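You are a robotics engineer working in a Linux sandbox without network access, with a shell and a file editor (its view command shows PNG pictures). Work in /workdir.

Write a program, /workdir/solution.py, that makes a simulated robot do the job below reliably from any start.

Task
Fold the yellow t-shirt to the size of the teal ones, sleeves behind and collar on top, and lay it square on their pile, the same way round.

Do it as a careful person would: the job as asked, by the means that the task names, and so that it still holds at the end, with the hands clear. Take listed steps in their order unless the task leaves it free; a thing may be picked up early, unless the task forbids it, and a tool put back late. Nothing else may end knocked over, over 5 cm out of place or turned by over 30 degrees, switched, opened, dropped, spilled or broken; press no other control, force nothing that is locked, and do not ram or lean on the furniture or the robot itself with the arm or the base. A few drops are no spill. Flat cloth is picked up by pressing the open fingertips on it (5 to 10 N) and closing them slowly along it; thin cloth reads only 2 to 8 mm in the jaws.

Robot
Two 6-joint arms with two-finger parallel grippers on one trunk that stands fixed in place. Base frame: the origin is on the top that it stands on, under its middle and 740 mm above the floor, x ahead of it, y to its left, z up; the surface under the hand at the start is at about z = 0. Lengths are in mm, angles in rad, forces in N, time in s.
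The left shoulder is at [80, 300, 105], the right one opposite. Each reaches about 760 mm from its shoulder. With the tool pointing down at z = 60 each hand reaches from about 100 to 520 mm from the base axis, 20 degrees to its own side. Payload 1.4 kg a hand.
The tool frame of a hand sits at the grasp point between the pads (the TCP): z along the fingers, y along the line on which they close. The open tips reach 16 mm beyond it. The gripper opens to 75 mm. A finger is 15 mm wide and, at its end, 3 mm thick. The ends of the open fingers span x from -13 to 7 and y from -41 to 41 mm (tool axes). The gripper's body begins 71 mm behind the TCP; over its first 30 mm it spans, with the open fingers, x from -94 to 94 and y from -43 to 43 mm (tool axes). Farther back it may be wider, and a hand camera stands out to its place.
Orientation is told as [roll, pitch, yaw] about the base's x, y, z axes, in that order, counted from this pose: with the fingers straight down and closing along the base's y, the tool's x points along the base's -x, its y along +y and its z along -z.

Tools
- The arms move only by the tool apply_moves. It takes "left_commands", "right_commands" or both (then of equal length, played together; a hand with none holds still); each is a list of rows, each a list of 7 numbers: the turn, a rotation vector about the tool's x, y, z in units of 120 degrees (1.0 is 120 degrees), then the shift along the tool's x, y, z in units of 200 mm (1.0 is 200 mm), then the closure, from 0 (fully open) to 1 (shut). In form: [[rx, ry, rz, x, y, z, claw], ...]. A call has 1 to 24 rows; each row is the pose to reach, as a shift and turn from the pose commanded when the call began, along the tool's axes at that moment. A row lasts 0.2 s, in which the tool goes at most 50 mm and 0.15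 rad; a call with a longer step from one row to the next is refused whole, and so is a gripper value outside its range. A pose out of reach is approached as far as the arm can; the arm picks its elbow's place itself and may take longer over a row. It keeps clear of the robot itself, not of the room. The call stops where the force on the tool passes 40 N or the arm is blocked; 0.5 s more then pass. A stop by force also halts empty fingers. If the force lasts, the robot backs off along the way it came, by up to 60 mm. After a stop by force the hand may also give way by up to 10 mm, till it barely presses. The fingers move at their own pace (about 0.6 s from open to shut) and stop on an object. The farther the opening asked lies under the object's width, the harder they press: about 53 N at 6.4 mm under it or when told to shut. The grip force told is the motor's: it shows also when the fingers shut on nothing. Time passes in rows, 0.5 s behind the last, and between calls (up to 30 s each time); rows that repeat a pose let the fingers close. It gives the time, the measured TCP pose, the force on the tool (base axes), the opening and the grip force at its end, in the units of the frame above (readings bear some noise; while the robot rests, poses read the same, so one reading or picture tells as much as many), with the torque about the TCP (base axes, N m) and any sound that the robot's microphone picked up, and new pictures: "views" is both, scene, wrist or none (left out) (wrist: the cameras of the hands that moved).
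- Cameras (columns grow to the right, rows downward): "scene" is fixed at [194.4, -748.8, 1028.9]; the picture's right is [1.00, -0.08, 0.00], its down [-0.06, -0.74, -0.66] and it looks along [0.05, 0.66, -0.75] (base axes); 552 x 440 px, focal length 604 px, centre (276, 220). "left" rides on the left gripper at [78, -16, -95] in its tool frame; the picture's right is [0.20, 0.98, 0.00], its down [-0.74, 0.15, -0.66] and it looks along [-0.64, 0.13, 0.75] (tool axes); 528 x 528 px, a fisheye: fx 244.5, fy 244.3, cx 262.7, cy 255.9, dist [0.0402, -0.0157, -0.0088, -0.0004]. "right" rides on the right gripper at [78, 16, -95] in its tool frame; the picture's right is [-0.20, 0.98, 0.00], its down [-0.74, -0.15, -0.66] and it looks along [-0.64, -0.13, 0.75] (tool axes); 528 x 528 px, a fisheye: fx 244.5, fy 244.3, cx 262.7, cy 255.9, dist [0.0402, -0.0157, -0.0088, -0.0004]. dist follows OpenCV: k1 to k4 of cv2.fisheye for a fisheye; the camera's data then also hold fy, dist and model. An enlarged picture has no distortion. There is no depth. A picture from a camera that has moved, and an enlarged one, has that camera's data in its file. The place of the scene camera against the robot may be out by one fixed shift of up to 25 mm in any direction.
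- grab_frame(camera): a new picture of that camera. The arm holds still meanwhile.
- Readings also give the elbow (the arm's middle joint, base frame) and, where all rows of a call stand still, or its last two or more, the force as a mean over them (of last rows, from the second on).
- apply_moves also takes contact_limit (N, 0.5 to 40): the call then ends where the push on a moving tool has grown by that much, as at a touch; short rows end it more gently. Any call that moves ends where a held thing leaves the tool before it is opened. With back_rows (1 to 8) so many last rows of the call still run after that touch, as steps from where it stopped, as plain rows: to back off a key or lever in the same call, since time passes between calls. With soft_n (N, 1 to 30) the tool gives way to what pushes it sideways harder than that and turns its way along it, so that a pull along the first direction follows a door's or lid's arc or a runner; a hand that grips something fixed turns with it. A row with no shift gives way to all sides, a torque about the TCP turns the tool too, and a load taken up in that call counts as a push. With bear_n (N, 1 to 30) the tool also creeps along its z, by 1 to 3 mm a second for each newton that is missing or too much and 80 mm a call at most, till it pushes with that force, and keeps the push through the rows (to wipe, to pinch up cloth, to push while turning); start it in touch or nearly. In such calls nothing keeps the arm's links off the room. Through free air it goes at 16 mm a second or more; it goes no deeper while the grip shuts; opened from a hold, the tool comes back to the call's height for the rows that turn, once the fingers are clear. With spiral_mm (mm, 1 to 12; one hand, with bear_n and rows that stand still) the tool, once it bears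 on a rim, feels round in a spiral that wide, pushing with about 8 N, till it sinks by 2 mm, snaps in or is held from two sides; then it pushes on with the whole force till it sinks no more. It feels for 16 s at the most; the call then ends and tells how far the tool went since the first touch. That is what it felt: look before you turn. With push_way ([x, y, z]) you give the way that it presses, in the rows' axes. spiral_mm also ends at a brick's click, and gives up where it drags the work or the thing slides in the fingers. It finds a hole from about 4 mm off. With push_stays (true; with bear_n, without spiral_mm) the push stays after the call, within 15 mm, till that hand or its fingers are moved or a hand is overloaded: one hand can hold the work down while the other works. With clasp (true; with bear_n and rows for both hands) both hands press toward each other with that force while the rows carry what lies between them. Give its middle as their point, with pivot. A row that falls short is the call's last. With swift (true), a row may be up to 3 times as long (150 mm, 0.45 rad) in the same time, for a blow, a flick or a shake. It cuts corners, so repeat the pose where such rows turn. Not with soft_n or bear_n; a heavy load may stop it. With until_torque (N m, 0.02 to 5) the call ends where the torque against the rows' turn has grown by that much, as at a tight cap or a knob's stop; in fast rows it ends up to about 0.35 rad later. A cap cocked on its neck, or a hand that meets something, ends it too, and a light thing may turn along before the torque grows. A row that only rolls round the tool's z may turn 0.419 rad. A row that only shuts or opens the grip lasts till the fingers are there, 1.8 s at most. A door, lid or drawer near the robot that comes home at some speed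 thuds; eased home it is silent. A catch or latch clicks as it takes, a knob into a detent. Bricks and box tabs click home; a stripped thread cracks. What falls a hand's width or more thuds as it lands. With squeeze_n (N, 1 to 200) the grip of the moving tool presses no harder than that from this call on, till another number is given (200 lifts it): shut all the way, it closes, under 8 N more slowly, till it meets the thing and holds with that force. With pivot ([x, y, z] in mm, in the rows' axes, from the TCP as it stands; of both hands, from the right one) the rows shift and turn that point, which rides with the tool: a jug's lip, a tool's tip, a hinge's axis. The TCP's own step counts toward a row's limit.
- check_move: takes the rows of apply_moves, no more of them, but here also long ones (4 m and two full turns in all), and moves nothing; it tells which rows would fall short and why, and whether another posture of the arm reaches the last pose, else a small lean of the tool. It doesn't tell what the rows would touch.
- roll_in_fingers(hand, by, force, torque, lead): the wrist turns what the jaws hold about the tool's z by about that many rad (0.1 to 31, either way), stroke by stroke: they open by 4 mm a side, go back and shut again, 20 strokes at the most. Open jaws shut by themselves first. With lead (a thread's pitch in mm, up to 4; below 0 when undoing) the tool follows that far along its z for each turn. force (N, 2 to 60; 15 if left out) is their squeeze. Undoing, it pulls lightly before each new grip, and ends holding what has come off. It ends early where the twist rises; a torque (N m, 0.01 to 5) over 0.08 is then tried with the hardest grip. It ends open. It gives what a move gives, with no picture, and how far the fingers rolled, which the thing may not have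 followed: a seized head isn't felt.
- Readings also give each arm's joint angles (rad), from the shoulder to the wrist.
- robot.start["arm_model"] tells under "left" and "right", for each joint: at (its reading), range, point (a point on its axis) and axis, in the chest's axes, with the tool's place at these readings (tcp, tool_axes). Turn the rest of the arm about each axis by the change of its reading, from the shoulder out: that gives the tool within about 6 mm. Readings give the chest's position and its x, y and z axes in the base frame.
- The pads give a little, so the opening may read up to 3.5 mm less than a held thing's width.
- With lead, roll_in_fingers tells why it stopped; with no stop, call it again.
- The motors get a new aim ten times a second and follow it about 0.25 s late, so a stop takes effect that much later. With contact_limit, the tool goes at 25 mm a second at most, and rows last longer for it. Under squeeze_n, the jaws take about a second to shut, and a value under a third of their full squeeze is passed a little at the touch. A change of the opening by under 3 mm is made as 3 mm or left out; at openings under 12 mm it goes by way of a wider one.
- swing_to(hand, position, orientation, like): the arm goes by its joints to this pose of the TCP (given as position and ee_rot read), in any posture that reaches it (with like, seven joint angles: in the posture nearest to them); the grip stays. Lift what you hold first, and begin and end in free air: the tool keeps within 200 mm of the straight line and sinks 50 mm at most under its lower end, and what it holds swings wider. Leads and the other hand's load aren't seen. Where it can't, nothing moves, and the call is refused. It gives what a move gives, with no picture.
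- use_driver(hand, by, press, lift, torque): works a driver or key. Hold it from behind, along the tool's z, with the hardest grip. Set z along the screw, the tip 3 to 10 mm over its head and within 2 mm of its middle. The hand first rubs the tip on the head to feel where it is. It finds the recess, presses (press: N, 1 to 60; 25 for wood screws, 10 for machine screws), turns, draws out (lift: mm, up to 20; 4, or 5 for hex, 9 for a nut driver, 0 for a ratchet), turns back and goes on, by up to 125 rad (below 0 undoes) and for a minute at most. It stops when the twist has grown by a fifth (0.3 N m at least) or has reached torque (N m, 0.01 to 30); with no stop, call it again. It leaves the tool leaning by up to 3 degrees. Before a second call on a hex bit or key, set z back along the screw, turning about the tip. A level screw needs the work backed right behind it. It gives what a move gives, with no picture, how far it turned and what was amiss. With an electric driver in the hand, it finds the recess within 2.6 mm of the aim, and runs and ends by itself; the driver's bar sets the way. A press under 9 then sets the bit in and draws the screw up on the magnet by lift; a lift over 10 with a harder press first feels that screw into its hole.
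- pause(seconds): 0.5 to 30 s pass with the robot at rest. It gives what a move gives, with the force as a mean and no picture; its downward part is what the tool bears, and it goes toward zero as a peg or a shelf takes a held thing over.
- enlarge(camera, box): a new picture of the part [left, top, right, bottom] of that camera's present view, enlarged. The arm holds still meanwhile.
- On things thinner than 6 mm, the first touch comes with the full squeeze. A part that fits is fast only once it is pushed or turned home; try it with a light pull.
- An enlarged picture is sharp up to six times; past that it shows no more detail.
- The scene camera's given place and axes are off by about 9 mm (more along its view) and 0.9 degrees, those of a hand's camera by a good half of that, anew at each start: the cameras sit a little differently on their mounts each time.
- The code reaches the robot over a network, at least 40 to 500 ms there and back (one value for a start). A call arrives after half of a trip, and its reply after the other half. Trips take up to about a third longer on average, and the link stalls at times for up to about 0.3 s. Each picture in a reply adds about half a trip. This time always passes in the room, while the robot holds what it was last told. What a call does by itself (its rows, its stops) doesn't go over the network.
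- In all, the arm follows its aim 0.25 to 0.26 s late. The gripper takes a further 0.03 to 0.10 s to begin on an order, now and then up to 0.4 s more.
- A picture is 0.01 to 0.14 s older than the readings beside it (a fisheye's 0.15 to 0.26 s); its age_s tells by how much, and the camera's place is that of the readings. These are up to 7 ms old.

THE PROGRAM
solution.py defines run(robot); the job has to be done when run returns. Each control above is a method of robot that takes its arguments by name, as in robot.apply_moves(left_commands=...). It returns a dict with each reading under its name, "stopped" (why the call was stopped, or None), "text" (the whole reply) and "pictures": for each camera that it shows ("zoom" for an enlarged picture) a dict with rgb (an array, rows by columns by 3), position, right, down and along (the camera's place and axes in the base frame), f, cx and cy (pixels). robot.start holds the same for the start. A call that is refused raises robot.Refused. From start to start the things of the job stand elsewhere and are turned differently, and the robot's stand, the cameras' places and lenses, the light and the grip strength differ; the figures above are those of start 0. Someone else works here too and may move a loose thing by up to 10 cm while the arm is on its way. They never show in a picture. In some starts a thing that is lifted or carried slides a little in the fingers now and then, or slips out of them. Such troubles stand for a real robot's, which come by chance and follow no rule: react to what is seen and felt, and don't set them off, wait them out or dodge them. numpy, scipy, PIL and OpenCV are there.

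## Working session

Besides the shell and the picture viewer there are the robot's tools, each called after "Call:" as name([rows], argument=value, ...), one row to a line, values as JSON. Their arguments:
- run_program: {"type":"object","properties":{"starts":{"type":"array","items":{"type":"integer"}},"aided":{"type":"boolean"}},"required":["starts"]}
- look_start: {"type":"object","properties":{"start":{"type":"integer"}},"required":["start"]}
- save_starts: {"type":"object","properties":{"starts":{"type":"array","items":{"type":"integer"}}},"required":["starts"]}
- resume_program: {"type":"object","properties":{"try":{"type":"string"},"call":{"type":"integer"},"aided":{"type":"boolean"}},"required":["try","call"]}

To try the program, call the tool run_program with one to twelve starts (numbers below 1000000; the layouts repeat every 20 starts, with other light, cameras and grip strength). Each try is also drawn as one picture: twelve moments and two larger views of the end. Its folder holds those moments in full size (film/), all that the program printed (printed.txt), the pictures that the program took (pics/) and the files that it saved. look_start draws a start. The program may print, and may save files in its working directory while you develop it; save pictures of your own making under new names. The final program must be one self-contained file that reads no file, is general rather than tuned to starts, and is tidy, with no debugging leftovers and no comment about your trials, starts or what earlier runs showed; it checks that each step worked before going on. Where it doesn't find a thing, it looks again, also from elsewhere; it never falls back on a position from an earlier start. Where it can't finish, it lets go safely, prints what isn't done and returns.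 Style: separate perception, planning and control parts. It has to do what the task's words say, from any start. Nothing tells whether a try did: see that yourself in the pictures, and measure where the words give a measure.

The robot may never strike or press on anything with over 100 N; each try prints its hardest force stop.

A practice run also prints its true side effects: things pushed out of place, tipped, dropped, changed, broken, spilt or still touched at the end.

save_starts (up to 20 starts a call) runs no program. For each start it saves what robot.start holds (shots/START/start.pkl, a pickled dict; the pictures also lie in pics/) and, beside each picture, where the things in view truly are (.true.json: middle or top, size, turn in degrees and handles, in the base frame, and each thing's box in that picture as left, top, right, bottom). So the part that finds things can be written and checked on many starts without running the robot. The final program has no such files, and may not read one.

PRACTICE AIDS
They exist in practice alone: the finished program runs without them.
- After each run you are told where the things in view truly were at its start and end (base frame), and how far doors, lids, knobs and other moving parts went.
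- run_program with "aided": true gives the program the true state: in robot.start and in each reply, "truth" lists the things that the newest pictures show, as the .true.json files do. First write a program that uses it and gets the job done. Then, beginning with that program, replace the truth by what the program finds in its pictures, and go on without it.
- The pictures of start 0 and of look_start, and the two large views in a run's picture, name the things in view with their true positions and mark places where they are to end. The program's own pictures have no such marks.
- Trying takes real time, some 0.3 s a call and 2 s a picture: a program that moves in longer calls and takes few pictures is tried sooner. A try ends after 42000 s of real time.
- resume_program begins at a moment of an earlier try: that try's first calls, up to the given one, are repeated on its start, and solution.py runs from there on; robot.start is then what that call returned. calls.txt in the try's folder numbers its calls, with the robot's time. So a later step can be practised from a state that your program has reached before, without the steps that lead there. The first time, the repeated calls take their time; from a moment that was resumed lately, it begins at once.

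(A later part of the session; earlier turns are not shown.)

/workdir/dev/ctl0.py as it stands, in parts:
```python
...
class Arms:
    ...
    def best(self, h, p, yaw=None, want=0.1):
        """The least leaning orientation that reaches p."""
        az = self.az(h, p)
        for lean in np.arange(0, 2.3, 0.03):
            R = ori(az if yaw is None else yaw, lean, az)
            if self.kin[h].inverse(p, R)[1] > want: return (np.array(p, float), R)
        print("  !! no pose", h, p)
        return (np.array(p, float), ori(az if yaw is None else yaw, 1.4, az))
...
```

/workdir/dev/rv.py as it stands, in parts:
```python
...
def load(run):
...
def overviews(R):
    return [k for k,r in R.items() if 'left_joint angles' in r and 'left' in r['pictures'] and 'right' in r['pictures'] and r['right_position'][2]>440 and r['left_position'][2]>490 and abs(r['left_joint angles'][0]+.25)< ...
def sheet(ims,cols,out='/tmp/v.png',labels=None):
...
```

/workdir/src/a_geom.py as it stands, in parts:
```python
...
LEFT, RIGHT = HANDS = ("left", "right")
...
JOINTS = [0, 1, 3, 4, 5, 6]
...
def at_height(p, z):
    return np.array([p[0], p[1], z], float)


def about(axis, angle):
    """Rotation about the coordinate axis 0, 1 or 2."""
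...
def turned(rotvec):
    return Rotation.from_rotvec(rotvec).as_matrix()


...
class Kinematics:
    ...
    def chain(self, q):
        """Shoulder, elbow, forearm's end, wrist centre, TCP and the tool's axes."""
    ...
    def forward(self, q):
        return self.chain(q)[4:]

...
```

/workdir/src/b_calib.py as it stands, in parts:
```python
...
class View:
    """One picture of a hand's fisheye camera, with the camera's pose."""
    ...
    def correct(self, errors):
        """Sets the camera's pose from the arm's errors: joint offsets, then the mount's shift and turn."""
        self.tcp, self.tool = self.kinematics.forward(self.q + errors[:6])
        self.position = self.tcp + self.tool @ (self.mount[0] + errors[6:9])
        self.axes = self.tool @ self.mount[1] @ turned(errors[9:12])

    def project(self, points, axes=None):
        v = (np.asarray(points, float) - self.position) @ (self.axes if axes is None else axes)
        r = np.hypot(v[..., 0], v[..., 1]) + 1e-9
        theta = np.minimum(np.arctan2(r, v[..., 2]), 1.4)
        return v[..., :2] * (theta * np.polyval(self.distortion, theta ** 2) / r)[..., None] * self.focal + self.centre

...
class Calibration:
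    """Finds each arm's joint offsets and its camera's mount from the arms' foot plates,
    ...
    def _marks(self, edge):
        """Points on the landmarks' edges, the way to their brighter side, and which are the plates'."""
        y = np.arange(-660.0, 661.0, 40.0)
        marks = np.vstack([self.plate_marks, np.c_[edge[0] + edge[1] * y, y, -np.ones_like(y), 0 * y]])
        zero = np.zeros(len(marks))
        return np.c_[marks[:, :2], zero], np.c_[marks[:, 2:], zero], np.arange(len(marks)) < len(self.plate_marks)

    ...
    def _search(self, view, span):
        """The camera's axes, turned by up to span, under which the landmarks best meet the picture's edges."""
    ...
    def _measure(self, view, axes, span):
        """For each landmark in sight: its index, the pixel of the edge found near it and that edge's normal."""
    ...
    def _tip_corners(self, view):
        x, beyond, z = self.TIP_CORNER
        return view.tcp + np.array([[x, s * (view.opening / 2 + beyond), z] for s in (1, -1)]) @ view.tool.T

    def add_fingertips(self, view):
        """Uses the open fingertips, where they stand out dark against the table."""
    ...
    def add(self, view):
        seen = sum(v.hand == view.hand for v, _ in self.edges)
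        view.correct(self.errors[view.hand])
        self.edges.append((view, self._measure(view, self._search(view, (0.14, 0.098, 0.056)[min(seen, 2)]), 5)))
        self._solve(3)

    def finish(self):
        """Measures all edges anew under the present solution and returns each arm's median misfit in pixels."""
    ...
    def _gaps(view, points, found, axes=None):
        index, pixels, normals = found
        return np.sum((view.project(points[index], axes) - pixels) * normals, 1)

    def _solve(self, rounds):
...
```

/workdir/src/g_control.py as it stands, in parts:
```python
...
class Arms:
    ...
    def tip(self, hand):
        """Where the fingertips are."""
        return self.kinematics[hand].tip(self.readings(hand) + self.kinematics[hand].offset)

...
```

View /tmp/v.png

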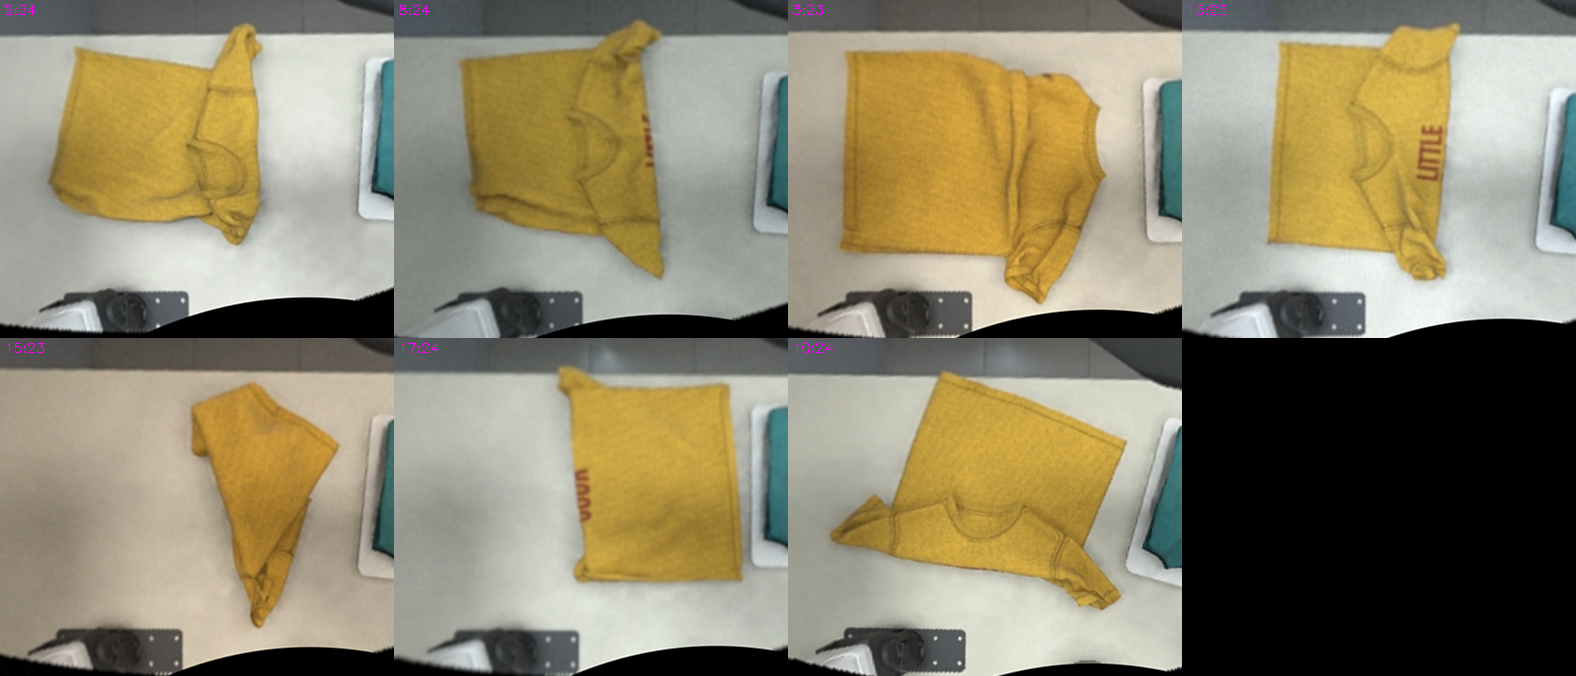

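View /tmp/w.png

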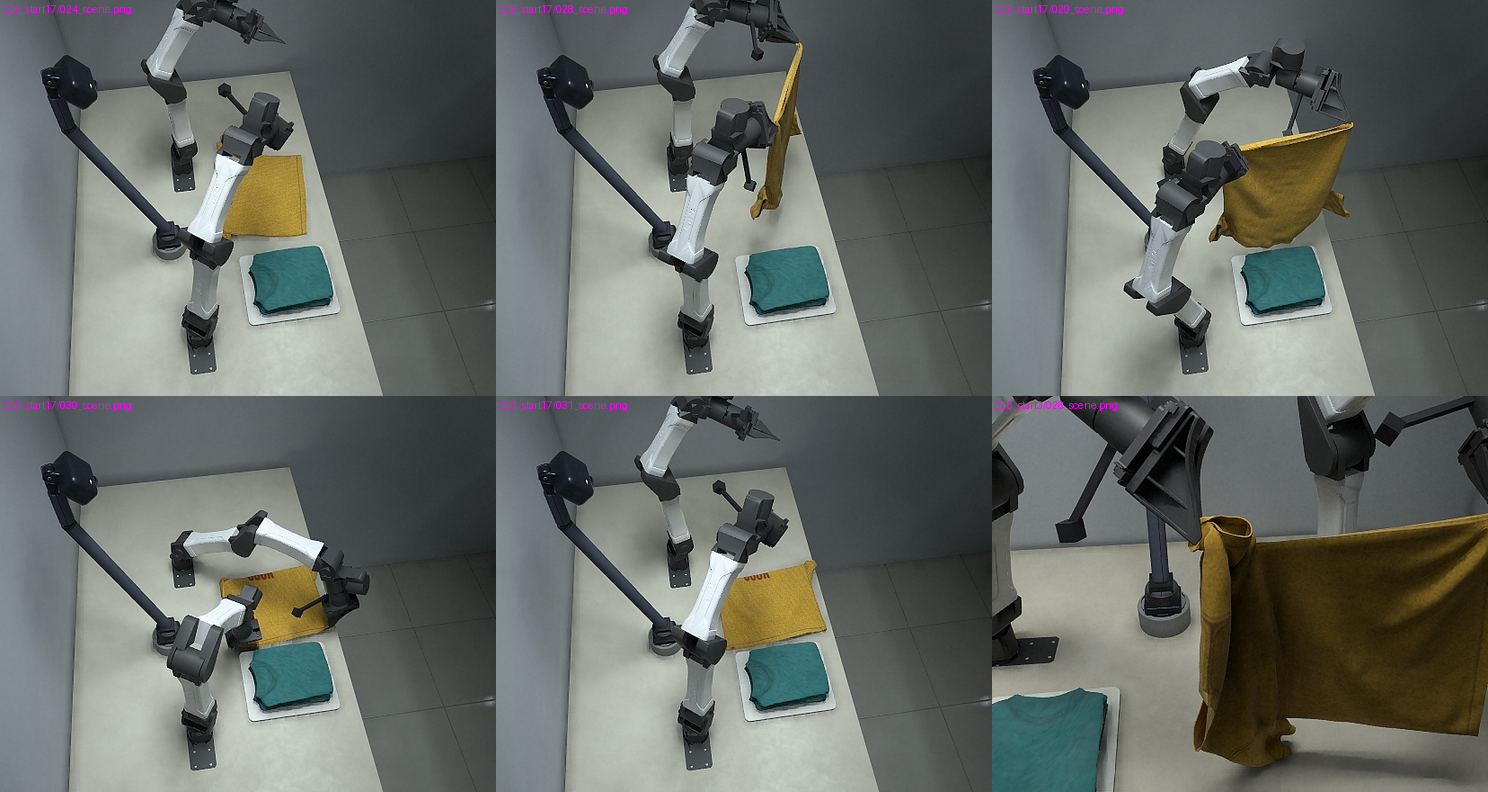

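```bash
cd /workdir/dev; cat > t_cal2.py <<'E'
from rv import *
def calib(run):
    R,K,_=load(run)
    for h in HANDS: K[h].offset=np.zeros(6)
    C=Calibration(K)
    for h in HANDS: C.add_fingertips(View(R[0],h,K[h]))
    for i,h in ((3,LEFT),(3,RIGHT),(4,LEFT),(4,RIGHT),(5,LEFT),(6,LEFT),(7,LEFT),(8,LEFT),(9,RIGHT),(10,RIGHT),(11,RIGHT),(12,RIGHT)): C.add(View(R[i],h,K[h]))
    m=C.finish(); return R,K,C,m
if __name__=='__main__':
    R,K,C,m=calib('006_start'+sys.argv[1]); print(m,C.table_edge,len(C.tips))
    ims=[]; pts=C._marks(C.table_edge)[0]
    for v,f in C.edges:
        if v.hand!=sys.argv[2]: continue
        im=v.rgb.copy()
        for p in v.project(pts): cv2.circle(im,tuple(p.round().astype(int)),1,(255,0,0),-1)
        for p in f[1]: cv2.circle(im,tuple(p.round().astype(int)),2,(0,255,0),1)
        ims.append(im); g=C._gaps(v,pts,f); print(len(g),np.median(np.abs(g)).round(2),np.percentile(np.abs(g),90).round(2))
    sheet(ims,3)
E
python3 t_cal2.py 10 right
```

```text
{'left': np.float64(0.35011702673243467), 'right': np.float64(0.2816645542976484)} [483.77  -0.  ] 4
23 0.28 1.0
20 0.18 0.71
25 0.1 0.23
42 0.7 1.97
31 0.28 2.03
10 1.46 2.46
```

View /tmp/v.png

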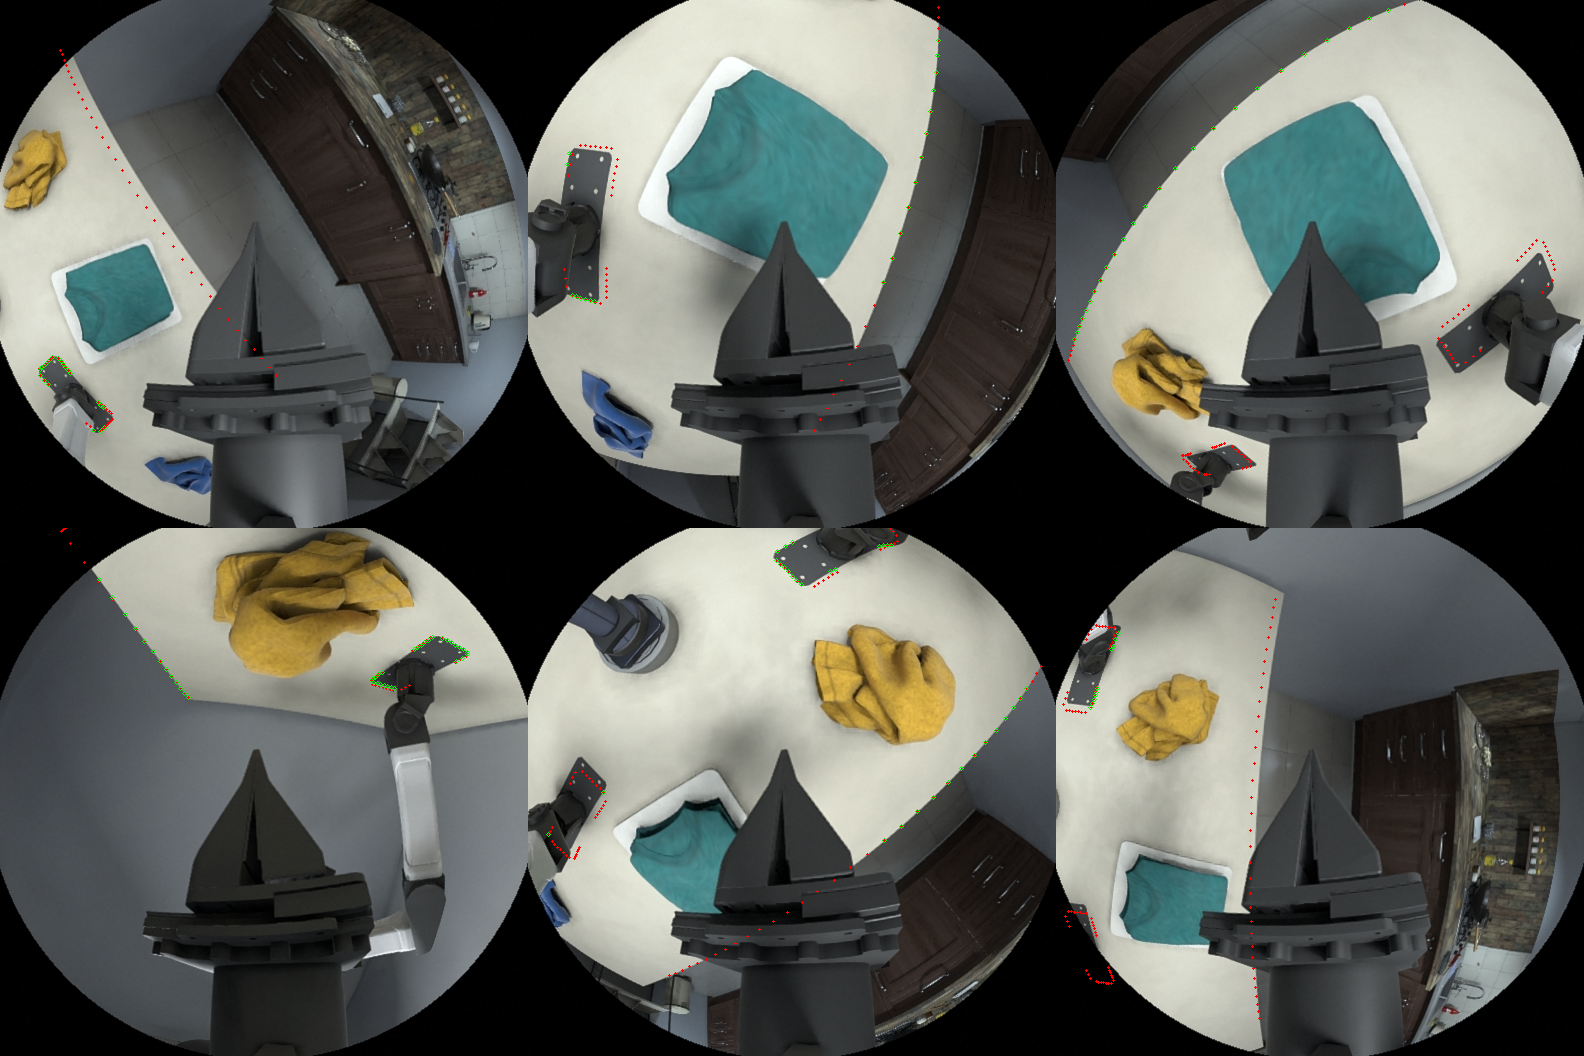

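```bash
cd /workdir/dev; cat > t_cal3.py <<'E'
from rv import *
import time
ORDER=((3,LEFT),(3,RIGHT),(4,LEFT),(4,RIGHT),(5,LEFT),(6,LEFT),(7,LEFT),(8,LEFT),(9,RIGHT),(10,RIGHT),(11,RIGHT),(12,RIGHT))
def calib(run):
    R,K,_=load(run)
    for h in HANDS: K[h].offset=np.zeros(6)
    C=Calibration(K)
    for h in HANDS: C.add_fingertips(View(R[0],h,K[h]))
    for i,h in ((3,LEFT),(3,RIGHT),(8,LEFT),(12,RIGHT)): C.add(View(R[i],h,K[h]))
    e1=C.table_edge.copy()
    for i,h in ORDER[2:]:
        if i in(8,12): continue
        v=View(R[i],h,K[h]); v.correct(C.errors[h]); C.edges.append((v,None))
    for span in (14,10,7,5):
        C.edges=[(v,C._measure(v,v.axes,span)) for v,_ in C.edges]; C._solve(4)
    m=C.finish(); return R,K,C,m,e1
if __name__=='__main__':
  for n in (0,2,5,8,9,10,1,3,4,13,15,17):
    R,K,C,m,e1=calib(f'006_start{n}'); pts=C._marks(C.table_edge)[0]
    print(n,np.array(list(m.values())),e1[0].round(),C.table_edge,len(C.tips),[len(f[0]) for v,f in C.edges],np.array([np.percentile(np.abs(C._gaps(v,pts,f)),75) for v,f in C.edges]).round(1))
    k=[k for k in R if k>13 and 'left_position' in R[k]]
    import re
    log=open(f'../runs/006_start{n}/log.txt').read().split('\n'); i=[j for j,l in enumerate(log) if '# pinched' in l][0]
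    q=eval('['+log[i+1].strip()[2:].replace('] [','],[')+']')
    print('    tips',[K[h].tip(np.array(q[j])+K[h].offset).round(1) for h,j in((LEFT,1),(RIGHT,3))], np.degrees(K[LEFT].offset).round(1),np.degrees(K[RIGHT].offset).round(1))
E
python3 t_cal3.py
```

```text
0 [0.65 0.5 ] 507.0 [515.94   0.  ] 4 [41, 46, 12, 29, 1, 7, 45, 39, 40, 53, 31, 52] [1.8 0.7 2.1 1.8 1.1 3.7 0.9 1.  1.6 0.4 1.3 1.2]
    tips [array([350.6, 266.5,  -4. ]), array([183.6, 151.9,   2. ])] [ 0.4 -0.3  2.6  0.8  1.7 -1.4] [-0.1  0.4  0.8 -0.2  0.2  1.2]
2 [0.78 0.41] 507.0 [505.7   -0.01] 4 [46, 33, 29, 34, 25, 20, 35, 40, 35, 48, 33, 48] [2.  0.8 1.1 1.1 2.2 1.4 0.4 1.  1.4 1.2 0.6 1. ]
    tips [array([354.4, 264.4,  -4.4]), array([181.4, 154.9,   3. ])] [-0.7  1.7 -0.1  1.2  0.6 -1. ] [-0.1  0.1  0.4 -2.7 -1.8 -2.1]
5 [0.53 0.77] 505.0 [508.55  -0.  ] 4 [44, 42, 35, 22, 39, 13, 52, 32, 58, 53, 41, 57] [0.6 0.7 1.1 2.3 0.7 2.2 1.  0.8 1.  1.3 1.1 1.4]
    tips [array([363.1, 265.1,  -0.9]), array([172.9, 152.9,   2.8])] [ 0.3  0.4 -0.1 -0.2  0.5  2.1] [ 0.  -0.4  2.1 -0.2 -0.3  1.8]
8 [0.48 0.41] 506.0 [501.42  -0.  ] 4 [46, 33, 34, 33, 40, 16, 54, 31, 41, 49, 33, 47] [1.1 0.4 1.1 1.  0.9 1.9 0.9 0.6 1.9 1.3 1.  0.7]
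    tips [array([353. , 263.9,  -1. ]), array([183.7, 152.2,   4.6])] [-0.1  1.8 -1.1  0.7  0.2 -0. ] [-0.1 -0.2  0.3 -2.5 -0.9  1.7]
9 [0.6 0.4] 505.0 [498.27   0.  ] 4 [35, 47, 17, 36, 18, 39, 34, 41, 42, 46, 25, 22] [2.2 1.6 2.7 1.8 0.8 0.9 0.3 0.7 1.4 0.4 1.7 2.4]
    tips [array([353.3, 264.7,  -5.7]), array([181. , 155.9,  -3.8])] [ 0.1  1.5  0.4  1.7  1.9 -0.8] [-0.4  3.  -2.   2.1 -0.5  1.4]
10 [0.82 0.74] 505.0 [517.14  -0.  ] 4 [35, 41, 22, 14, 31, 1, 6, 33, 40, 43, 39, 34] [1.4 1.6 2.3 2.2 0.8 0.2 1.  1.9 1.1 1.8 1.8 1.2]
    tips [array([360.1, 270.8,  -2.3]), array([179.4, 154. ,   0.8])] [-2.3  2.2  0.1  2.3 -0.9 -1.6] [ 0.2 -0.7  2.4  2.2  1.7  0.9]
1 [0.46 0.42] 510.0 [507.77   0.  ] 3 [41, 43, 33, 36, 33, 36, 45, 32, 49, 50, 32, 52] [0.8 0.7 0.8 0.5 0.9 0.7 0.8 0.5 0.5 0.8 0.8 0.9]
    tips [array([355.5, 265.3,  -2.4]), array([184.8, 153.7,   0.3])] [ 0.6 -0.3  1.2 -2.1  1.4  0.2] [ 0.2  0.1  1.2 -2.7  0.2  2.9]
3 [0.63 0.57] 504.0 [503.11   0.  ] 4 [43, 44, 37, 33, 37, 37, 50, 35, 57, 54, 39, 56] [0.7 0.8 0.7 1.3 1.5 1.  1.5 0.8 1.5 1.1 1.7 1.2]
    tips [array([353.5, 264.6,  -6.1]), array([181.7, 155.6,  -1.1])] [-0.4  1.   0.6 -1.9 -2.1  1.3] [-0.2  1.1  0.4 -1.3 -1.7 -0.7]
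4 [0.63 0.49] 505.0 [505.76  -0.01] 4 [46, 42, 31, 35, 26, 40, 37, 29, 34, 54, 34, 56] [1.7 0.5 1.5 0.7 2.5 1.5 0.3 0.9 1.7 0.7 0.8 1. ]
    tips [array([371.3, 268.3,  -6.9]), array([177.8, 152.9,  -0.8])] [-1.1  2.1 -0.9  1.7 -1.  -0.5] [ 0.7  0.7  0.  -1.   1.   2.8]
13 [0.52 0.63] 505.0 [511.25  -0.  ] 4 [42, 48, 27, 24, 20, 6, 52, 25, 50, 49, 41, 42] [0.3 1.1 1.2 2.  3.9 1.7 0.8 1.1 2.2 0.7 0.8 2.2]
    tips [array([357.6, 265.6,  -0.9]), array([182.1, 153. ,   5.5])] [-0.4  0.   1.   0.1 -0.3  2.1] [-0.1 -0.7  2.6 -0.1 -0.3 -1.2]
15 [0.49 0.54] 508.0 [508.43   0.  ] 4 [41, 45, 35, 25, 37, 1, 51, 37, 50, 50, 41, 55] [0.8 1.  0.5 2.4 1.  2.1 0.4 1.  1.  0.4 0.7 1.5]
    tips [array([362.8, 270.4,  -0.6]), array([172.5, 150.5,  -0.6])] [ 0.4  0.4  0.2 -1.1  1.5  0.5] [ 0.6  0.3  1.9 -0.4  1.7 -0.8]
17 [0.45 0.72] 505.0 [501.28   0.  ] 4 [48, 37, 35, 30, 19, 26, 49, 33, 26, 34, 41, 33] [0.9 1.8 0.8 1.8 1.7 1.3 0.4 1.2 1.  0.5 1.  2.2]
    tips [array([356. , 264.5,   0.2]), array([184.7, 152.3,  -1.2])] [-0.5  1.6 -1.   2.5  0.6 -0.7] [-1.   1.8 -0.1  1.2 -0.7 -2.8]
```

```bash
cd /workdir/dev; cat > t_cal4.py <<'E'
from t_cal3 import *
def freefit(C,v,pts):
    p0=v.position.copy(); best=None
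    for trial in range(2):
        v.position=p0.copy(); a0=C._search(v,0.07) if trial==0 else A0
        if trial==0: A0=v.axes.copy()
        x=np.zeros(6)
        def setp(x): v.position=p0+x[:3]*8; v.axes=turned(x[3:]*0.03)@a0
        for span in (16,12,8,5,4,3):
            setp(x); f=C._measure(v,v.axes,span)
            def res(x):
                setp(x); g=C._gaps(v,pts,f); s=max(span/4,1)
                return np.r_[x*0.5,g/(1+(g/s)**2)**0.25]
            x=least_squares(res,x,max_nfev=8).x
        setp(x); g=C._gaps(v,pts,f); sc=np.exp(-g**2).sum()
        if best is None or sc>best[0]: best=(sc,f,v.position.copy(),v.axes.copy(),g)
    v.position,v.axes=best[2:4]; return best[1],best[4]
D={}
for n in (0,2,5,8,9,10,1,3,4,13,15,17):
    R,K,_=load(f'006_start{n}')
    for h in HANDS: K[h].offset=np.zeros(6)
    C=Calibration(K)
    for h in HANDS: C.add_fingertips(View(R[0],h,K[h]))
    for i,h in ((3,LEFT),(3,RIGHT),(8,LEFT),(12,RIGHT)): C.add(View(R[i],h,K[h]))
    C.finish(); pts=C._marks(C.table_edge)[0]; out=[]; s=''
    for i,h in ORDER+((13,LEFT),(13,RIGHT)):
        v=View(R[i],h,K[h]); v.correct(C.errors[h]); f,g=freefit(C,v,pts); out.append((i,h,f)); s+=f'{len(g)}:{np.percentile(np.abs(g),80):.1f} '
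    print(n,C.table_edge[0].round(),s); D[n]=(out,C.errors,C.table_edge)
pickle.dump(D,open('/tmp/assoc.pkl','wb'))
E
python3 t_cal4.py
```

```text
0 507.0 44:0.1 46:0.1 38:0.2 39:0.2 45:0.1 40:0.1 55:0.1 26:0.1 53:0.1 41:0.1 57:0.2 37:0.3 41:0.1 35:0.2 
2 506.0 45:0.1 38:0.1 39:0.2 33:0.2 50:0.1 41:0.1 57:0.1 32:0.3 53:0.1 31:0.1 55:0.2 33:0.2 40:0.2 34:0.2 
5 505.0 44:0.1 43:0.1 39:0.2 41:0.2 52:0.1 33:0.2 56:0.2 36:0.4 53:0.1 41:0.1 57:0.2 40:0.3 34:0.1 38:0.1 
8 506.0 45:0.1 42:0.1 39:0.1 35:0.2 55:0.2 40:0.2 58:0.2 36:0.3 51:0.1 32:0.1 54:0.2 32:0.2 40:0.1 34:0.2 
9 504.0 47:0.2 46:0.2 39:0.2 41:0.2 48:0.1 41:0.2 57:0.2 32:0.3 50:0.1 41:0.1 58:0.3 37:0.2 41:0.2 36:0.1 
10 504.0 42:0.2 43:0.2 40:0.2 41:0.2 47:0.1 42:0.1 55:0.1 35:0.3 46:0.1 42:0.1 57:0.1 38:0.3 38:0.1 37:0.1 
1 510.0 40:0.1 44:0.1 33:0.1 36:0.1 51:0.1 32:0.1 57:0.2 32:0.3 49:0.1 32:0.1 57:0.3 36:0.2 38:0.1 35:0.1 
3 504.0 44:0.1 44:0.1 36:0.1 36:0.2 50:0.1 35:0.2 58:0.3 37:0.3 54:0.1 40:0.1 57:0.2 34:0.2 39:0.1 34:0.2 
4 505.0 46:0.1 42:0.1 40:0.3 40:0.2 50:0.1 41:0.1 57:0.1 36:0.3 54:0.1 36:0.1 57:0.2 36:0.2 40:0.2 36:0.1 
13 505.0 41:0.1 49:0.2 41:0.2 41:0.2 51:0.2 39:0.2 57:0.1 37:0.3 49:0.1 41:0.1 59:0.3 36:0.3 35:0.1 35:0.2 
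15 508.0 41:0.1 45:0.1 36:0.1 38:0.2 50:0.1 37:0.1 58:0.2 35:0.2 50:0.1 41:0.1 57:0.2 32:0.3 40:0.1 32:0.2 
17 504.0 49:0.1 46:0.2 39:0.2 40:0.1 50:0.1 41:0.1 56:0.1 35:0.2 47:0.1 41:0.1 57:0.3 34:0.2 39:0.1 34:0.2 
```

```bash
cd /workdir/dev; cat > t_cal5.py <<'E'
from rv import *
D=pickle.load(open('/tmp/assoc.pkl','rb'))
def torque(K,q):
    def U(q):
        s,e,k,w,t,R=K.chain(q)
        return 9.81e-3*(1.0*(s[2]+e[2])/2+0.9*(e[2]+k[2])/2+0.5*w[2]+0.7*(w+R@[10,0,80])[2])
    return -np.array([U(q+1e-4*e)-U(q) for e in np.eye(6)])/1e-4
def fit(n,feat,verbose=False,edge0=None):
    R,K,C=load(f'006_start{n}'); out,err,edge=D[n]
    V=[]; prev={h:np.array(R[0][h+'_joint angles'])[JOINTS] for h in HANDS}; dirs={}
    for i,h,f in out:
        v=View(R[i],h,K[h]); v.tau=torque(K[h],v.q); k=max(k for k in R if k<i and np.abs(np.array(R[k][h+'_joint angles'])[JOINTS]-v.q).max()>0.05) if i<13 or h==LEFT else 11
        v.dir=np.sign(v.q-np.array(R[k][h+'_joint angles'])[JOINTS]); v.k=len(V); v.F=feat(v); V.append((v,f))
    T=Calibration(K)
    for h in HANDS: T.add_fingertips(View(R[0],h,K[h]))
    m=V[0][0].F.shape[1]
    def res(x):
        E={LEFT:x[:12]*C.SPREAD,RIGHT:x[12:24]*C.SPREAD}; X={LEFT:x[26:26+m],RIGHT:x[26+m:]}
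        pts=C._marks(np.array([edge[0]+x[24]*30,x[25]*0.002]))[0]; g=[]
        for v,f in V:
            e=E[v.hand].copy(); e[:6]+=v.F@X[v.hand]; v.correct(e); g.append(C._gaps(v,pts,f))
        for v,k,p in T.tips: v.correct(E[v.hand]); g.append(v.project(T._tip_corners(v)[k])-p)
        res.g=g; g=np.concatenate(g); return np.r_[x,2*g/(1+(g/1)**2)**0.25]
    x=np.zeros(26+2*m); x[:12]=err[LEFT]/C.SPREAD; x[12:24]=err[RIGHT]/C.SPREAD
    x=least_squares(res,x,max_nfev=12).x; res(x)
    return x,np.sqrt(np.mean(np.minimum(np.concatenate(res.g)**2,9))),edge[0]+x[24]*30,V,m
F={'none':lambda v:np.zeros((6,0)),
 'flex':lambda v:np.diag(v.tau*[0,.005,.005,.02,.02,.02]),
 'backlash_g':lambda v:np.diag(np.tanh(v.tau/0.1)*0.01),
 'backlash_dir':lambda v:np.diag(v.dir*0.01),
 'scale':lambda v:np.diag((v.q-[0.5,0,1.3,1.2,1.57,0])*0.01),
 'sincos':lambda v:np.hstack([np.diag(np.sin(v.q)*0.01),np.diag(np.cos(v.q)*0.01)])}
if __name__=='__main__':
  for n in (0,10,9,1,13):
    s=''
    for name,f in F.items():
        x,r,e,V,m=fit(n,f); s+=f'{name} {r:.2f} ({e:.0f})  '
    print(n,s)
E
python3 t_cal5.py
```

```text
0 none 1.62 (503)  flex 1.21 (504)  backlash_g 1.36 (510)  backlash_dir 1.21 (505)  scale 1.05 (503)  sincos 1.02 (503)  
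10 none 1.81 (501)  flex 1.55 (504)  backlash_g 1.75 (507)  backlash_dir 1.41 (505)  scale 1.39 (505)  sincos 1.33 (505)  
9 none 1.63 (502)  flex 1.15 (505)  backlash_g 1.38 (507)  backlash_dir 1.14 (504)  scale 1.08 (504)  sincos 1.04 (504)  
1 none 0.84 (508)  flex 0.69 (507)  backlash_g 0.73 (508)  backlash_dir 0.72 (509)  scale 0.69 (506)  sincos 0.63 (507)  
13 none 1.60 (502)  flex 0.87 (506)  backlash_g 1.20 (507)  backlash_dir 0.97 (506)  scale 0.86 (505)  sincos 0.81 (505)  
```

```bash
cd /workdir/dev; cat > t_cal6.py <<'E'
from t_cal5 import *
for n in (0,10,13):
    R,K,C=load(f'006_start{n}'); out,err,edge=D[n]; pts=C._marks(np.array([505.5,0]))[0]
    print('start',n)
    for hand in HANDS:
      for i,h,f in out:
        if h!=hand: continue
        v=View(R[i],h,K[h]); p0,a0=v.position.copy(),v.axes.copy()
        def res(x):
            v.position=p0+x[:3]; v.axes=turned(x[3:]*0.01)@a0; return np.r_[C._gaps(v,pts,f),x*0.003]
        s=least_squares(res,np.zeros(6),loss='soft_l1',f_scale=0.3); x=s.x; sd=np.sqrt(np.diag(np.linalg.inv(s.jac.T@s.jac)))*0.15
        tool=K[h].forward(v.q)[1]
        print(h[0],i,'dp',x[:3].round(0),'sd',sd[:3].round(0),'rot base',np.degrees(x[3:]*.01).round(1),'rot tool',np.degrees(tool.T@x[3:]*.01).round(1),'tau',torque(K[h],v.q)[1:].round(1),R[i]['pictures'][h]['age_s'])
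E
python3 t_cal6.py
```

```text
start 0
l 3 dp [ 39.   4. -34.] sd [2. 1. 0.] rot base [ 0.7  5.2 -1.6] rot tool [-5.3 -1.1 -0.6] tau [ 2.2  2.7  1.2  0.1 -0.1] 0.188
l 4 dp [ 14.   7. -16.] sd [0. 0. 0.] rot base [-1.1  3.  -1.9] rot tool [-2.2  3.   0.2] tau [ 2.6  4.2  0.1  0.3 -0. ] 0.2
l 5 dp [ 10.  -6. -24.] sd [1. 1. 0.] rot base [ 4.2  2.2 -1.6] rot tool [ 2.8 -0.1  4.1] tau [ 2.4  4.1  0.1 -0.4  0. ] 0.214
l 6 dp [  6. -11.  -9.] sd [1. 0. 0.] rot base [ 3.5  0.2 -1.4] rot tool [2.5 2.7 0.8] tau [6.4 5.1 1.1 0.1 0. ] 0.193
l 7 dp [ 16.   9. -27.] sd [0. 0. 0.] rot base [ 3.6  1.5 -2.1] rot tool [-4.3  0.3  1.1] tau [ 5.5  4.3  0.4  0.2 -0. ] 0.204
l 8 dp [ 12.  -5. -39.] sd [44.  6. 12.] rot base [ 4.6  0.6 -1.8] rot tool [-4.1 -1.1  2.6] tau [ 5.2  3.5  1.3  0.1 -0.1] 0.212
l 13 dp [ 41.  10. -34.] sd [2. 1. 0.] rot base [-0.3  5.5 -1.5] rot tool [-5.5 -1.3 -0.8] tau [ 2.2  2.7  1.2  0.1 -0.1] 0.211
r 3 dp [29. -8. -7.] sd [2. 1. 0.] rot base [1.2 3.5 0. ] rot tool [ 2.9 -0.6  2.2] tau [ 2.2  2.7  1.2  0.2 -0.1] 0.182
r 4 dp [13. -2. -0.] sd [0. 0. 0.] rot base [ 1.1  1.5 -1.1] rot tool [0.3 1.2 1.8] tau [ 2.5  4.2  0.1  0.3 -0. ] 0.194
r 9 dp [  1.  -4. -12.] sd [0. 0. 0.] rot base [-0.4  1.5 -1.1] rot tool [-1.6 -1.   0.4] tau [ 2.3  4.1  0.1 -0.4  0. ] 0.205
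r 10 dp [-4.  0. -6.] sd [1. 0. 0.] rot base [-1.3  1.7 -0. ] rot tool [-1.3  0.9  1.4] tau [6.3 5.1 1.1 0.1 0. ] 0.208
r 11 dp [12.  1. -8.] sd [0. 0. 0.] rot base [-1.5  1.3 -1. ] rot tool [1.6 0.1 1.5] tau [ 5.5  4.3  0.4  0.2 -0. ] 0.209
r 12 dp [15. -3. -9.] sd [3. 1. 2.] rot base [-0.9  2.   0.3] rot tool [ 2.  -0.   0.9] tau [ 5.1  3.5  1.3  0.1 -0.1] 0.177
r 13 dp [28. -2. -5.] sd [3. 1. 1.] rot base [-1.3  3.2  0.1] rot tool [ 3.  -0.2  1.7] tau [ 5.1  3.5  1.3  0.1 -0.1] 0.205
start 10
l 3 dp [ 37.  -5. -11.] sd [2. 1. 0.] rot base [0.2 6.2 0.6] rot tool [-5.  -2.9 -2.4] tau [ 2.2  2.7  1.2  0.1 -0.1] 0.208
l 4 dp [ 15. -10.   5.] sd [0. 0. 0.] rot base [-0.1  5.   0. ] rot tool [-3.8  2.3 -2.1] tau [ 2.5  4.2  0.1  0.3 -0. ] 0.206
l 5 dp [14.  8.  4.] sd [1. 1. 0.] rot base [4.6 1.  0.3] rot tool [3.7 1.2 2.6] tau [ 2.4  4.1  0.1 -0.4  0. ] 0.205
l 6 dp [  4.  20. -16.] sd [1. 0. 0.] rot base [4.9 1.9 0.8] rot tool [ 2.2  4.5 -1.8] tau [6.4 5.1 1.1 0.1 0. ] 0.214
l 7 dp [12. -4. -6.] sd [0. 0. 0.] rot base [4.7 1.9 0.2] rot tool [-4.9 -0.6 -1.3] tau [ 5.5  4.3  0.4  0.2 -0. ] 0.21
l 8 dp [ 29.  -6. -11.] sd [3. 1. 1.] rot base [4.3 4.2 0.3] rot tool [-5.5 -2.1 -1.2] tau [ 5.   3.7  1.3  0.1 -0.1] 0.231
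l 13 dp [ 31.   0. -11.] sd [3. 1. 0.] rot base [-1.1  5.7  0.8] rot tool [-4.5 -2.7 -2.6] tau [ 2.2  2.7  1.2  0.1 -0.1] 0.2
r 3 dp [ 34.  -9. -14.] sd [2. 1. 0.] rot base [1.6 6.9 0.3] rot tool [ 5.9 -1.5  3.8] tau [ 2.2  2.7  1.2  0.1 -0.1] 0.193
r 4 dp [18. -2.  7.] sd [0. 0. 0.] rot base [ 2.7  5.6 -0.5] rot tool [2.7 4.6 3.3] tau [ 2.5  4.2  0.1  0.3 -0. ] 0.192
r 9 dp [ 18. -12.  -4.] sd [1. 1. 0.] rot base [-3.9  3.7 -0.7] rot tool [-4.6 -1.4 -2.4] tau [ 2.4  4.1  0.1 -0.4  0. ] 0.197
r 10 dp [ 10. -21.  -9.] sd [1. 0. 0.] rot base [-4.2  3.8  0.3] rot tool [-3.8  3.1  2.7] tau [6.4 5.1 1.1 0.1 0. ] 0.169
r 11 dp [ 23. -12.  -0.] sd [0. 0. 0.] rot base [-3.6  4.2 -0.4] rot tool [4.7 1.8 2.3] tau [ 5.5  4.3  0.4  0.2 -0. ] 0.192
r 12 dp [ 29. -12. -13.] sd [2. 1. 1.] rot base [-3.4  5.   0.5] rot tool [ 5.7 -0.8  1.8] tau [ 5.   3.7  1.3  0.1 -0.1] 0.199
r 13 dp [ 34. -12. -12.] sd [2. 1. 1.] rot base [-3.5  5.4  0.5] rot tool [ 6.  -0.9  2.2] tau [ 5.   3.7  1.3  0.1 -0.1] 0.186
start 13
l 3 dp [ 27.   3. -15.] sd [2. 2. 0.] rot base [-1.8  3.6  0.4] rot tool [-2.7 -0.6 -3. ] tau [ 2.2  2.7  1.2  0.1 -0.1] 0.185
l 4 dp [ 9.  1. -8.] sd [0. 0. 0.] rot base [-1.1  2.   1.7] rot tool [-0.6  1.2 -2.5] tau [ 2.5  4.2  0.1  0.3 -0. ] 0.193
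l 5 dp [  7.   5. -15.] sd [0. 0. 0.] rot base [-0.3  1.1  1.8] rot tool [ 1.4 -0.9 -1.3] tau [ 2.4  4.1  0.  -0.4  0. ] 0.186
l 6 dp [-1. -2. -8.] sd [0. 0. 0.] rot base [1.1 2.3 0.9] rot tool [ 1.   0.9 -2.3] tau [6.3 5.1 1.1 0.1 0. ] 0.184
l 7 dp [  8.   3. -12.] sd [0. 0. 0.] rot base [1.1 1.8 1.5] rot tool [-1.3  0.6 -2.2] tau [ 5.5  4.3  0.4  0.2 -0. ] 0.192
l 8 dp [ 13.   4. -16.] sd [3. 1. 1.] rot base [-0.1  2.7 -0.1] rot tool [-1.7  0.5 -2.1] tau [ 5.   3.6  1.3  0.1 -0.1] 0.2
l 13 dp [ 28.   7. -16.] sd [3. 2. 0.] rot base [-2.3  3.4  0.6] rot tool [-2.7 -0.9 -3. ] tau [ 2.3  2.7  1.2  0.1 -0.1] 0.196
r 3 dp [20.  3. -8.] sd [2. 1. 0.] rot base [-0.5  3.5  2.3] rot tool [ 4.2  0.1 -0.1] tau [ 2.2  2.7  1.2  0.1 -0.1] 0.247
r 4 dp [2. 0. 3.] sd [0. 0. 0.] rot base [1.2 1.4 1.5] rot tool [ 0.8  2.2 -0.5] tau [ 2.6  4.2  0.1  0.3 -0. ] 0.222
r 9 dp [ 8. -3. -7.] sd [1. 1. 0.] rot base [-1.6  2.   1.2] rot tool [-1.3 -1.2 -2.3] tau [ 2.4  4.1  0.1 -0.4  0. ] 0.246
r 10 dp [  6.  -6. -11.] sd [1. 0. 0.] rot base [-1.6 -0.   1.4] rot tool [-1.7  1.  -0.9] tau [6.4 5.1 1.1 0.1 0. ] 0.218
r 11 dp [ 1. -4. -6.] sd [0. 0. 0.] rot base [-2.   1.6  1.8] rot tool [ 2.8  1.  -0.8] tau [ 5.5  4.3  0.4  0.2 -0. ] 0.222
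r 12 dp [  5.  -3. -13.] sd [3. 2. 2.] rot base [-2.5  1.5  2.6] rot tool [ 3.6  0.9 -1.3] tau [ 5.1  3.7  1.3  0.1 -0.1] 0.237
r 13 dp [13.  1. -9.] sd [3. 1. 1.] rot base [-3.1  2.3  2.3] rot tool [ 4.4  0.5 -0.8] tau [ 5.1  3.7  1.3  0.1 -0.1] 0.225
```

```bash
cd /workdir/dev; cat > t_cal7.py <<'E'
from t_cal5 import *
from scipy.optimize import minimize
def frames(K,q):
    s,e,k,w,t,R=K.chain(q); turn=about(2,-K.side*q[0]); fr=turn@about(1,q[1]+q[2]+q[3]-math.pi)
    return [(at_height(K.base,50),np.eye(3)),(s,turn),(e,turn@about(1,q[1])),(k,turn@about(1,q[1]+q[2])),(w,fr),(w,fr@about(0,K.side*(q[4]-math.pi/2)))]
data=[]
for n in D:
    x,r,e,V,m=fit(n,F['none']); C=Calibration(V[0][0].kinematics and {h:[v for v,f in V if v.hand==h][0].kinematics for h in HANDS})
    E={LEFT:x[:12]*C.SPREAD,RIGHT:x[12:24]*C.SPREAD}; rows=[]
    for v,f in V:
        K=v.kinematics; v.correct(E[v.hand]); p0,a0=v.position.copy(),v.axes.copy(); f0,c0=v.focal.copy(),v.centre.copy()
        def g(y):
            v.position=p0+y[:3]; v.axes=turned(y[3:6])@a0; v.focal=f0*(1+y[8]); v.centre=c0+y[9:11]
            return C._gaps(v,C._marks(np.array([505+y[6],y[7]]))[0],f)
        st=np.array([.1,.1,.1,1e-4,1e-4,1e-4,.1,1e-4,1e-4,.1,.1]); g0=g(np.zeros(11)); J=np.array([(g(s*e)-g0)/s for s,e in zip(st,np.eye(11))]).T; g(np.zeros(11))
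        w=np.ones(len(g0))
        for _ in range(5):
            y=np.linalg.lstsq(J[:,:6]*w[:,None],-g0*w,rcond=None)[0]; w=1/(1+((g0+J[:,:6]@y)/0.3)**2)**.5
        def pose(d):
            v.correct(E[v.hand]+d); return np.r_[v.position-p0,Rotation.from_matrix(v.axes@a0.T).as_rotvec()]
        P=np.array([pose(1e-4*e)/1e-4 for e in np.eye(12)]).T
        DH=[]
        for o,Rm in frames(K,v.q):
            for a in Rm.T: DH.append(np.r_[a,0,0,0])
            for a in Rm.T: DH.append(np.r_[np.cross(a,p0-o),a])
        Jw=J*w[:,None]
        rows.append(dict(h=v.hand,y=-(g0*w)+Jw[:,:6]@P@E[v.hand],Jq=Jw[:,:6]@P[:,:6],Jm=Jw[:,:6]@P[:,6:],Je=Jw[:,6:8],Ji=Jw[:,8:],Jd=Jw[:,:6]@np.array(DH).T,tau=v.tau,dir=v.dir,q=v.q,k=v.k))
    data.append(rows)
pickle.dump(data,open('/tmp/lin.pkl','wb'))
E
python3 t_cal7.py; cat > t_cal8.py <<'E'
import pickle,numpy as np
np.set_printoptions(precision=2,suppress=True,linewidth=220)
data=pickle.load(open('/tmp/lin.pkl','rb'))
FE={'off':(lambda r:r['Jq'],[.02]*6),'mount':(lambda r:r['Jm'],[4]*3+[.008]*3),
 'flex':(lambda r:r['Jq']*r['tau'],[0.001,.003,.003,.01,.02,.02]),'bg':(lambda r:r['Jq']*np.tanh(r['tau']/.05),[.005]*6),'dir':(lambda r:r['Jq']*r['dir'],[.005]*6),
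 'lin':(lambda r:r['Jq']*(r['q']-[.5,0,1.3,1.2,1.57,0]),[.005]*6),'intr':(lambda r:r['Ji'],[.005,1,1]),'dh':(lambda r:r['Jd'],([1]*3+[.003]*3)*6),
 'noise':(None,[.002]*6)}
def ard(names,it=60,show=False):
    sd=np.concatenate([FE[n][1] for n in names if n!='noise']).astype(float); m=len(sd); sd0=sd.copy(); mu=np.zeros(m); s2=.15**2; sn=np.array(FE['noise'][1])*('noise' in names)+1e-7
    S=[]
    for rows in data:
        nv=len(rows); A=[];y=[]
        for i,r in enumerate(rows):
            a=np.zeros((len(r['y']),2*m+2+6*nv)); o=0 if r['h']=='left' else m
            a[:,o:o+m]=np.hstack([FE[n][0](r) for n in names if n!='noise']); a[:,2*m:2*m+2]=r['Je']; a[:,2*m+2+6*i:2*m+8+6*i]=r['Jq']; A.append(a); y.append(r['y'])
        A=np.vstack(A); y=np.concatenate(y); S.append((A.T@A,A.T@y,y@y,len(y),nv))
    for _ in range(it):
        M=[];Vv=[];rs=0;N=0;ll=0;Nn=[];ed=[]
        for H,b,yy,n,nv in S:
            s=np.r_[sd,sd,5,.001,np.tile(sn,nv)]; m0=np.r_[mu,mu,0,0,np.zeros(6*nv)]
            Hs=H*s*s[:,None]/s2+np.eye(len(s)); Ci=np.linalg.inv(Hs); z=Ci@(s*(b-H@m0)/s2); x=m0+s*z; cv=np.diag(Ci)*s*s
            r2=yy-2*b@x+x@H@x; rs+=r2+s2*(len(s)-np.trace(Ci)); N+=n; ll+=-.5*(r2/s2+z@z+np.linalg.slogdet(Hs)[1]+n*np.log(s2))
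            M+=[x[:m],x[m:2*m]]; Vv+=[cv[:m],cv[m:2*m]]; Nn.append((x[2*m+2:]**2+cv[2*m+2:]).reshape(-1,6)); ed.append(x[2*m]+505)
        M=np.array(M); mu=M.mean(0); sd=np.sqrt(M.var(0)+np.mean(Vv,0))+1e-9; s2=rs/N
        if 'noise' in names: sn=np.sqrt(np.vstack(Nn).mean(0))
    print(names,f'rms {s2**.5:.3f} ll {ll:.0f}','noise deg',np.degrees(sn))
    if show:
        o=0
        for n in names:
            if n=='noise': continue
            k=len(FE[n][1]); u=np.array([1 if v>=1 else 57.3 for v in FE[n][1]]); print('  ',n,'mean',mu[o:o+k]*u,'sd',sd[o:o+k]*u); o+=k
        print('   edge',np.round(ed,1))
if __name__=='__main__':
  for extra in ([],['flex'],['bg'],['dir'],['lin'],['intr'],['dh'],['flex','bg'],['flex','bg','dir'],['flex','bg','dir','dh','intr']):
    ard(['off','mount']+extra,20); ard(['off','mount','noise']+extra,30)
  ard(['off','mount','noise','flex','bg','dir','lin','intr'],150,True)
E
python3 t_cal8.py
```

```text
['off', 'mount'] rms 1.818 ll -8584 noise deg [0. 0. 0. 0. 0. 0.]
['off', 'mount', 'noise'] rms 0.103 ll 8871 noise deg [0.59 0.77 0.89 0.8  0.75 0.61]
['off', 'mount', 'flex'] rms 0.881 ll -3864 noise deg [0. 0. 0. 0. 0. 0.]
['off', 'mount', 'noise', 'flex'] rms 0.103 ll 8918 noise deg [0.6  0.68 0.82 0.65 0.74 0.56]
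['off', 'mount', 'bg'] rms 1.192 ll -5809 noise deg [0. 0. 0. 0. 0. 0.]
['off', 'mount', 'noise', 'bg'] rms 0.103 ll 8896 noise deg [0.6  0.76 0.87 0.66 0.73 0.57]
['off', 'mount', 'dir'] rms 1.035 ll -4903 noise deg [0. 0. 0. 0. 0. 0.]
['off', 'mount', 'noise', 'dir'] rms 0.103 ll 8877 noise deg [0.59 0.75 0.86 0.77 0.75 0.61]
['off', 'mount', 'lin'] rms 0.965 ll -4423 noise deg [0. 0. 0. 0. 0. 0.]
['off', 'mount', 'noise', 'lin'] rms 0.103 ll 8923 noise deg [0.35 0.58 0.81 0.59 0.75 0.72]
['off', 'mount', 'intr'] rms 1.617 ll -7878 noise deg [0. 0. 0. 0. 0. 0.]
['off', 'mount', 'noise', 'intr'] rms 0.102 ll 8903 noise deg [0.6  0.77 0.89 0.79 0.74 0.62]
['off', 'mount', 'dh'] rms 0.150 ll 7541 noise deg [0. 0. 0. 0. 0. 0.]
['off', 'mount', 'noise', 'dh'] rms 0.105 ll 9746 noise deg [0.06 0.23 0.09 0.13 0.2  0.08]
['off', 'mount', 'flex', 'bg'] rms 0.757 ll -3101 noise deg [0. 0. 0. 0. 0. 0.]
['off', 'mount', 'noise', 'flex', 'bg'] rms 0.103 ll 8933 noise deg [0.6  0.68 0.82 0.57 0.73 0.56]
['off', 'mount', 'flex', 'bg', 'dir'] rms 0.411 ll 685 noise deg [0. 0. 0. 0. 0. 0.]
['off', 'mount', 'noise', 'flex', 'bg', 'dir'] rms 0.103 ll 8935 noise deg [0.59 0.63 0.79 0.59 0.72 0.56]
['off', 'mount', 'flex', 'bg', 'dir', 'dh', 'intr'] rms 0.112 ll 9576 noise deg [0. 0. 0. 0. 0. 0.]
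['off', 'mount', 'noise', 'flex', 'bg', 'dir', 'dh', 'intr'] rms 0.106 ll 10037 noise deg [0.03 0.05 0.04 0.07 0.1  0.05]
['off', 'mount', 'noise', 'flex', 'bg', 'dir', 'lin', 'intr'] rms 0.102 ll 9062 noise deg [0.27 0.43 0.53 0.41 0.69 0.63]
   off mean [ 0.02  2.97 -4.07  0.4   0.25 -0.08] sd [1.24 0.99 0.46 0.34 1.39 1.69]
   mount mean [-0.46  2.02  2.05  0.23 -0.07  0.11] sd [5.51 2.84 7.51 0.27 0.08 0.85]
   flex mean [ 0.   -0.66  0.93  1.15  0.25  0.12] sd [0.06 0.01 0.34 0.05 0.16 1.39]
   bg mean [ 0.    0.18 -0.31 -0.11 -0.   -0.48] sd [0.29 0.29 0.27 2.74 0.09 0.76]
   dir mean [ 0.1   0.1  -0.47 -0.21  0.1  -0.12] sd [0.08 0.03 0.04 0.16 0.03 0.03]
   lin mean [ 0.02  3.51  0.76  1.7  -0.35 -0.17] sd [0.98 1.08 0.1  1.95 0.11 0.04]
   intr mean [0.02 0.07 0.57] sd [0.02 0.35 0.29]
   edge [508.6 507.6 508.4 507.7 509.2 510.2 508.  506.9 508.  508.9 507.9 508.9]
```

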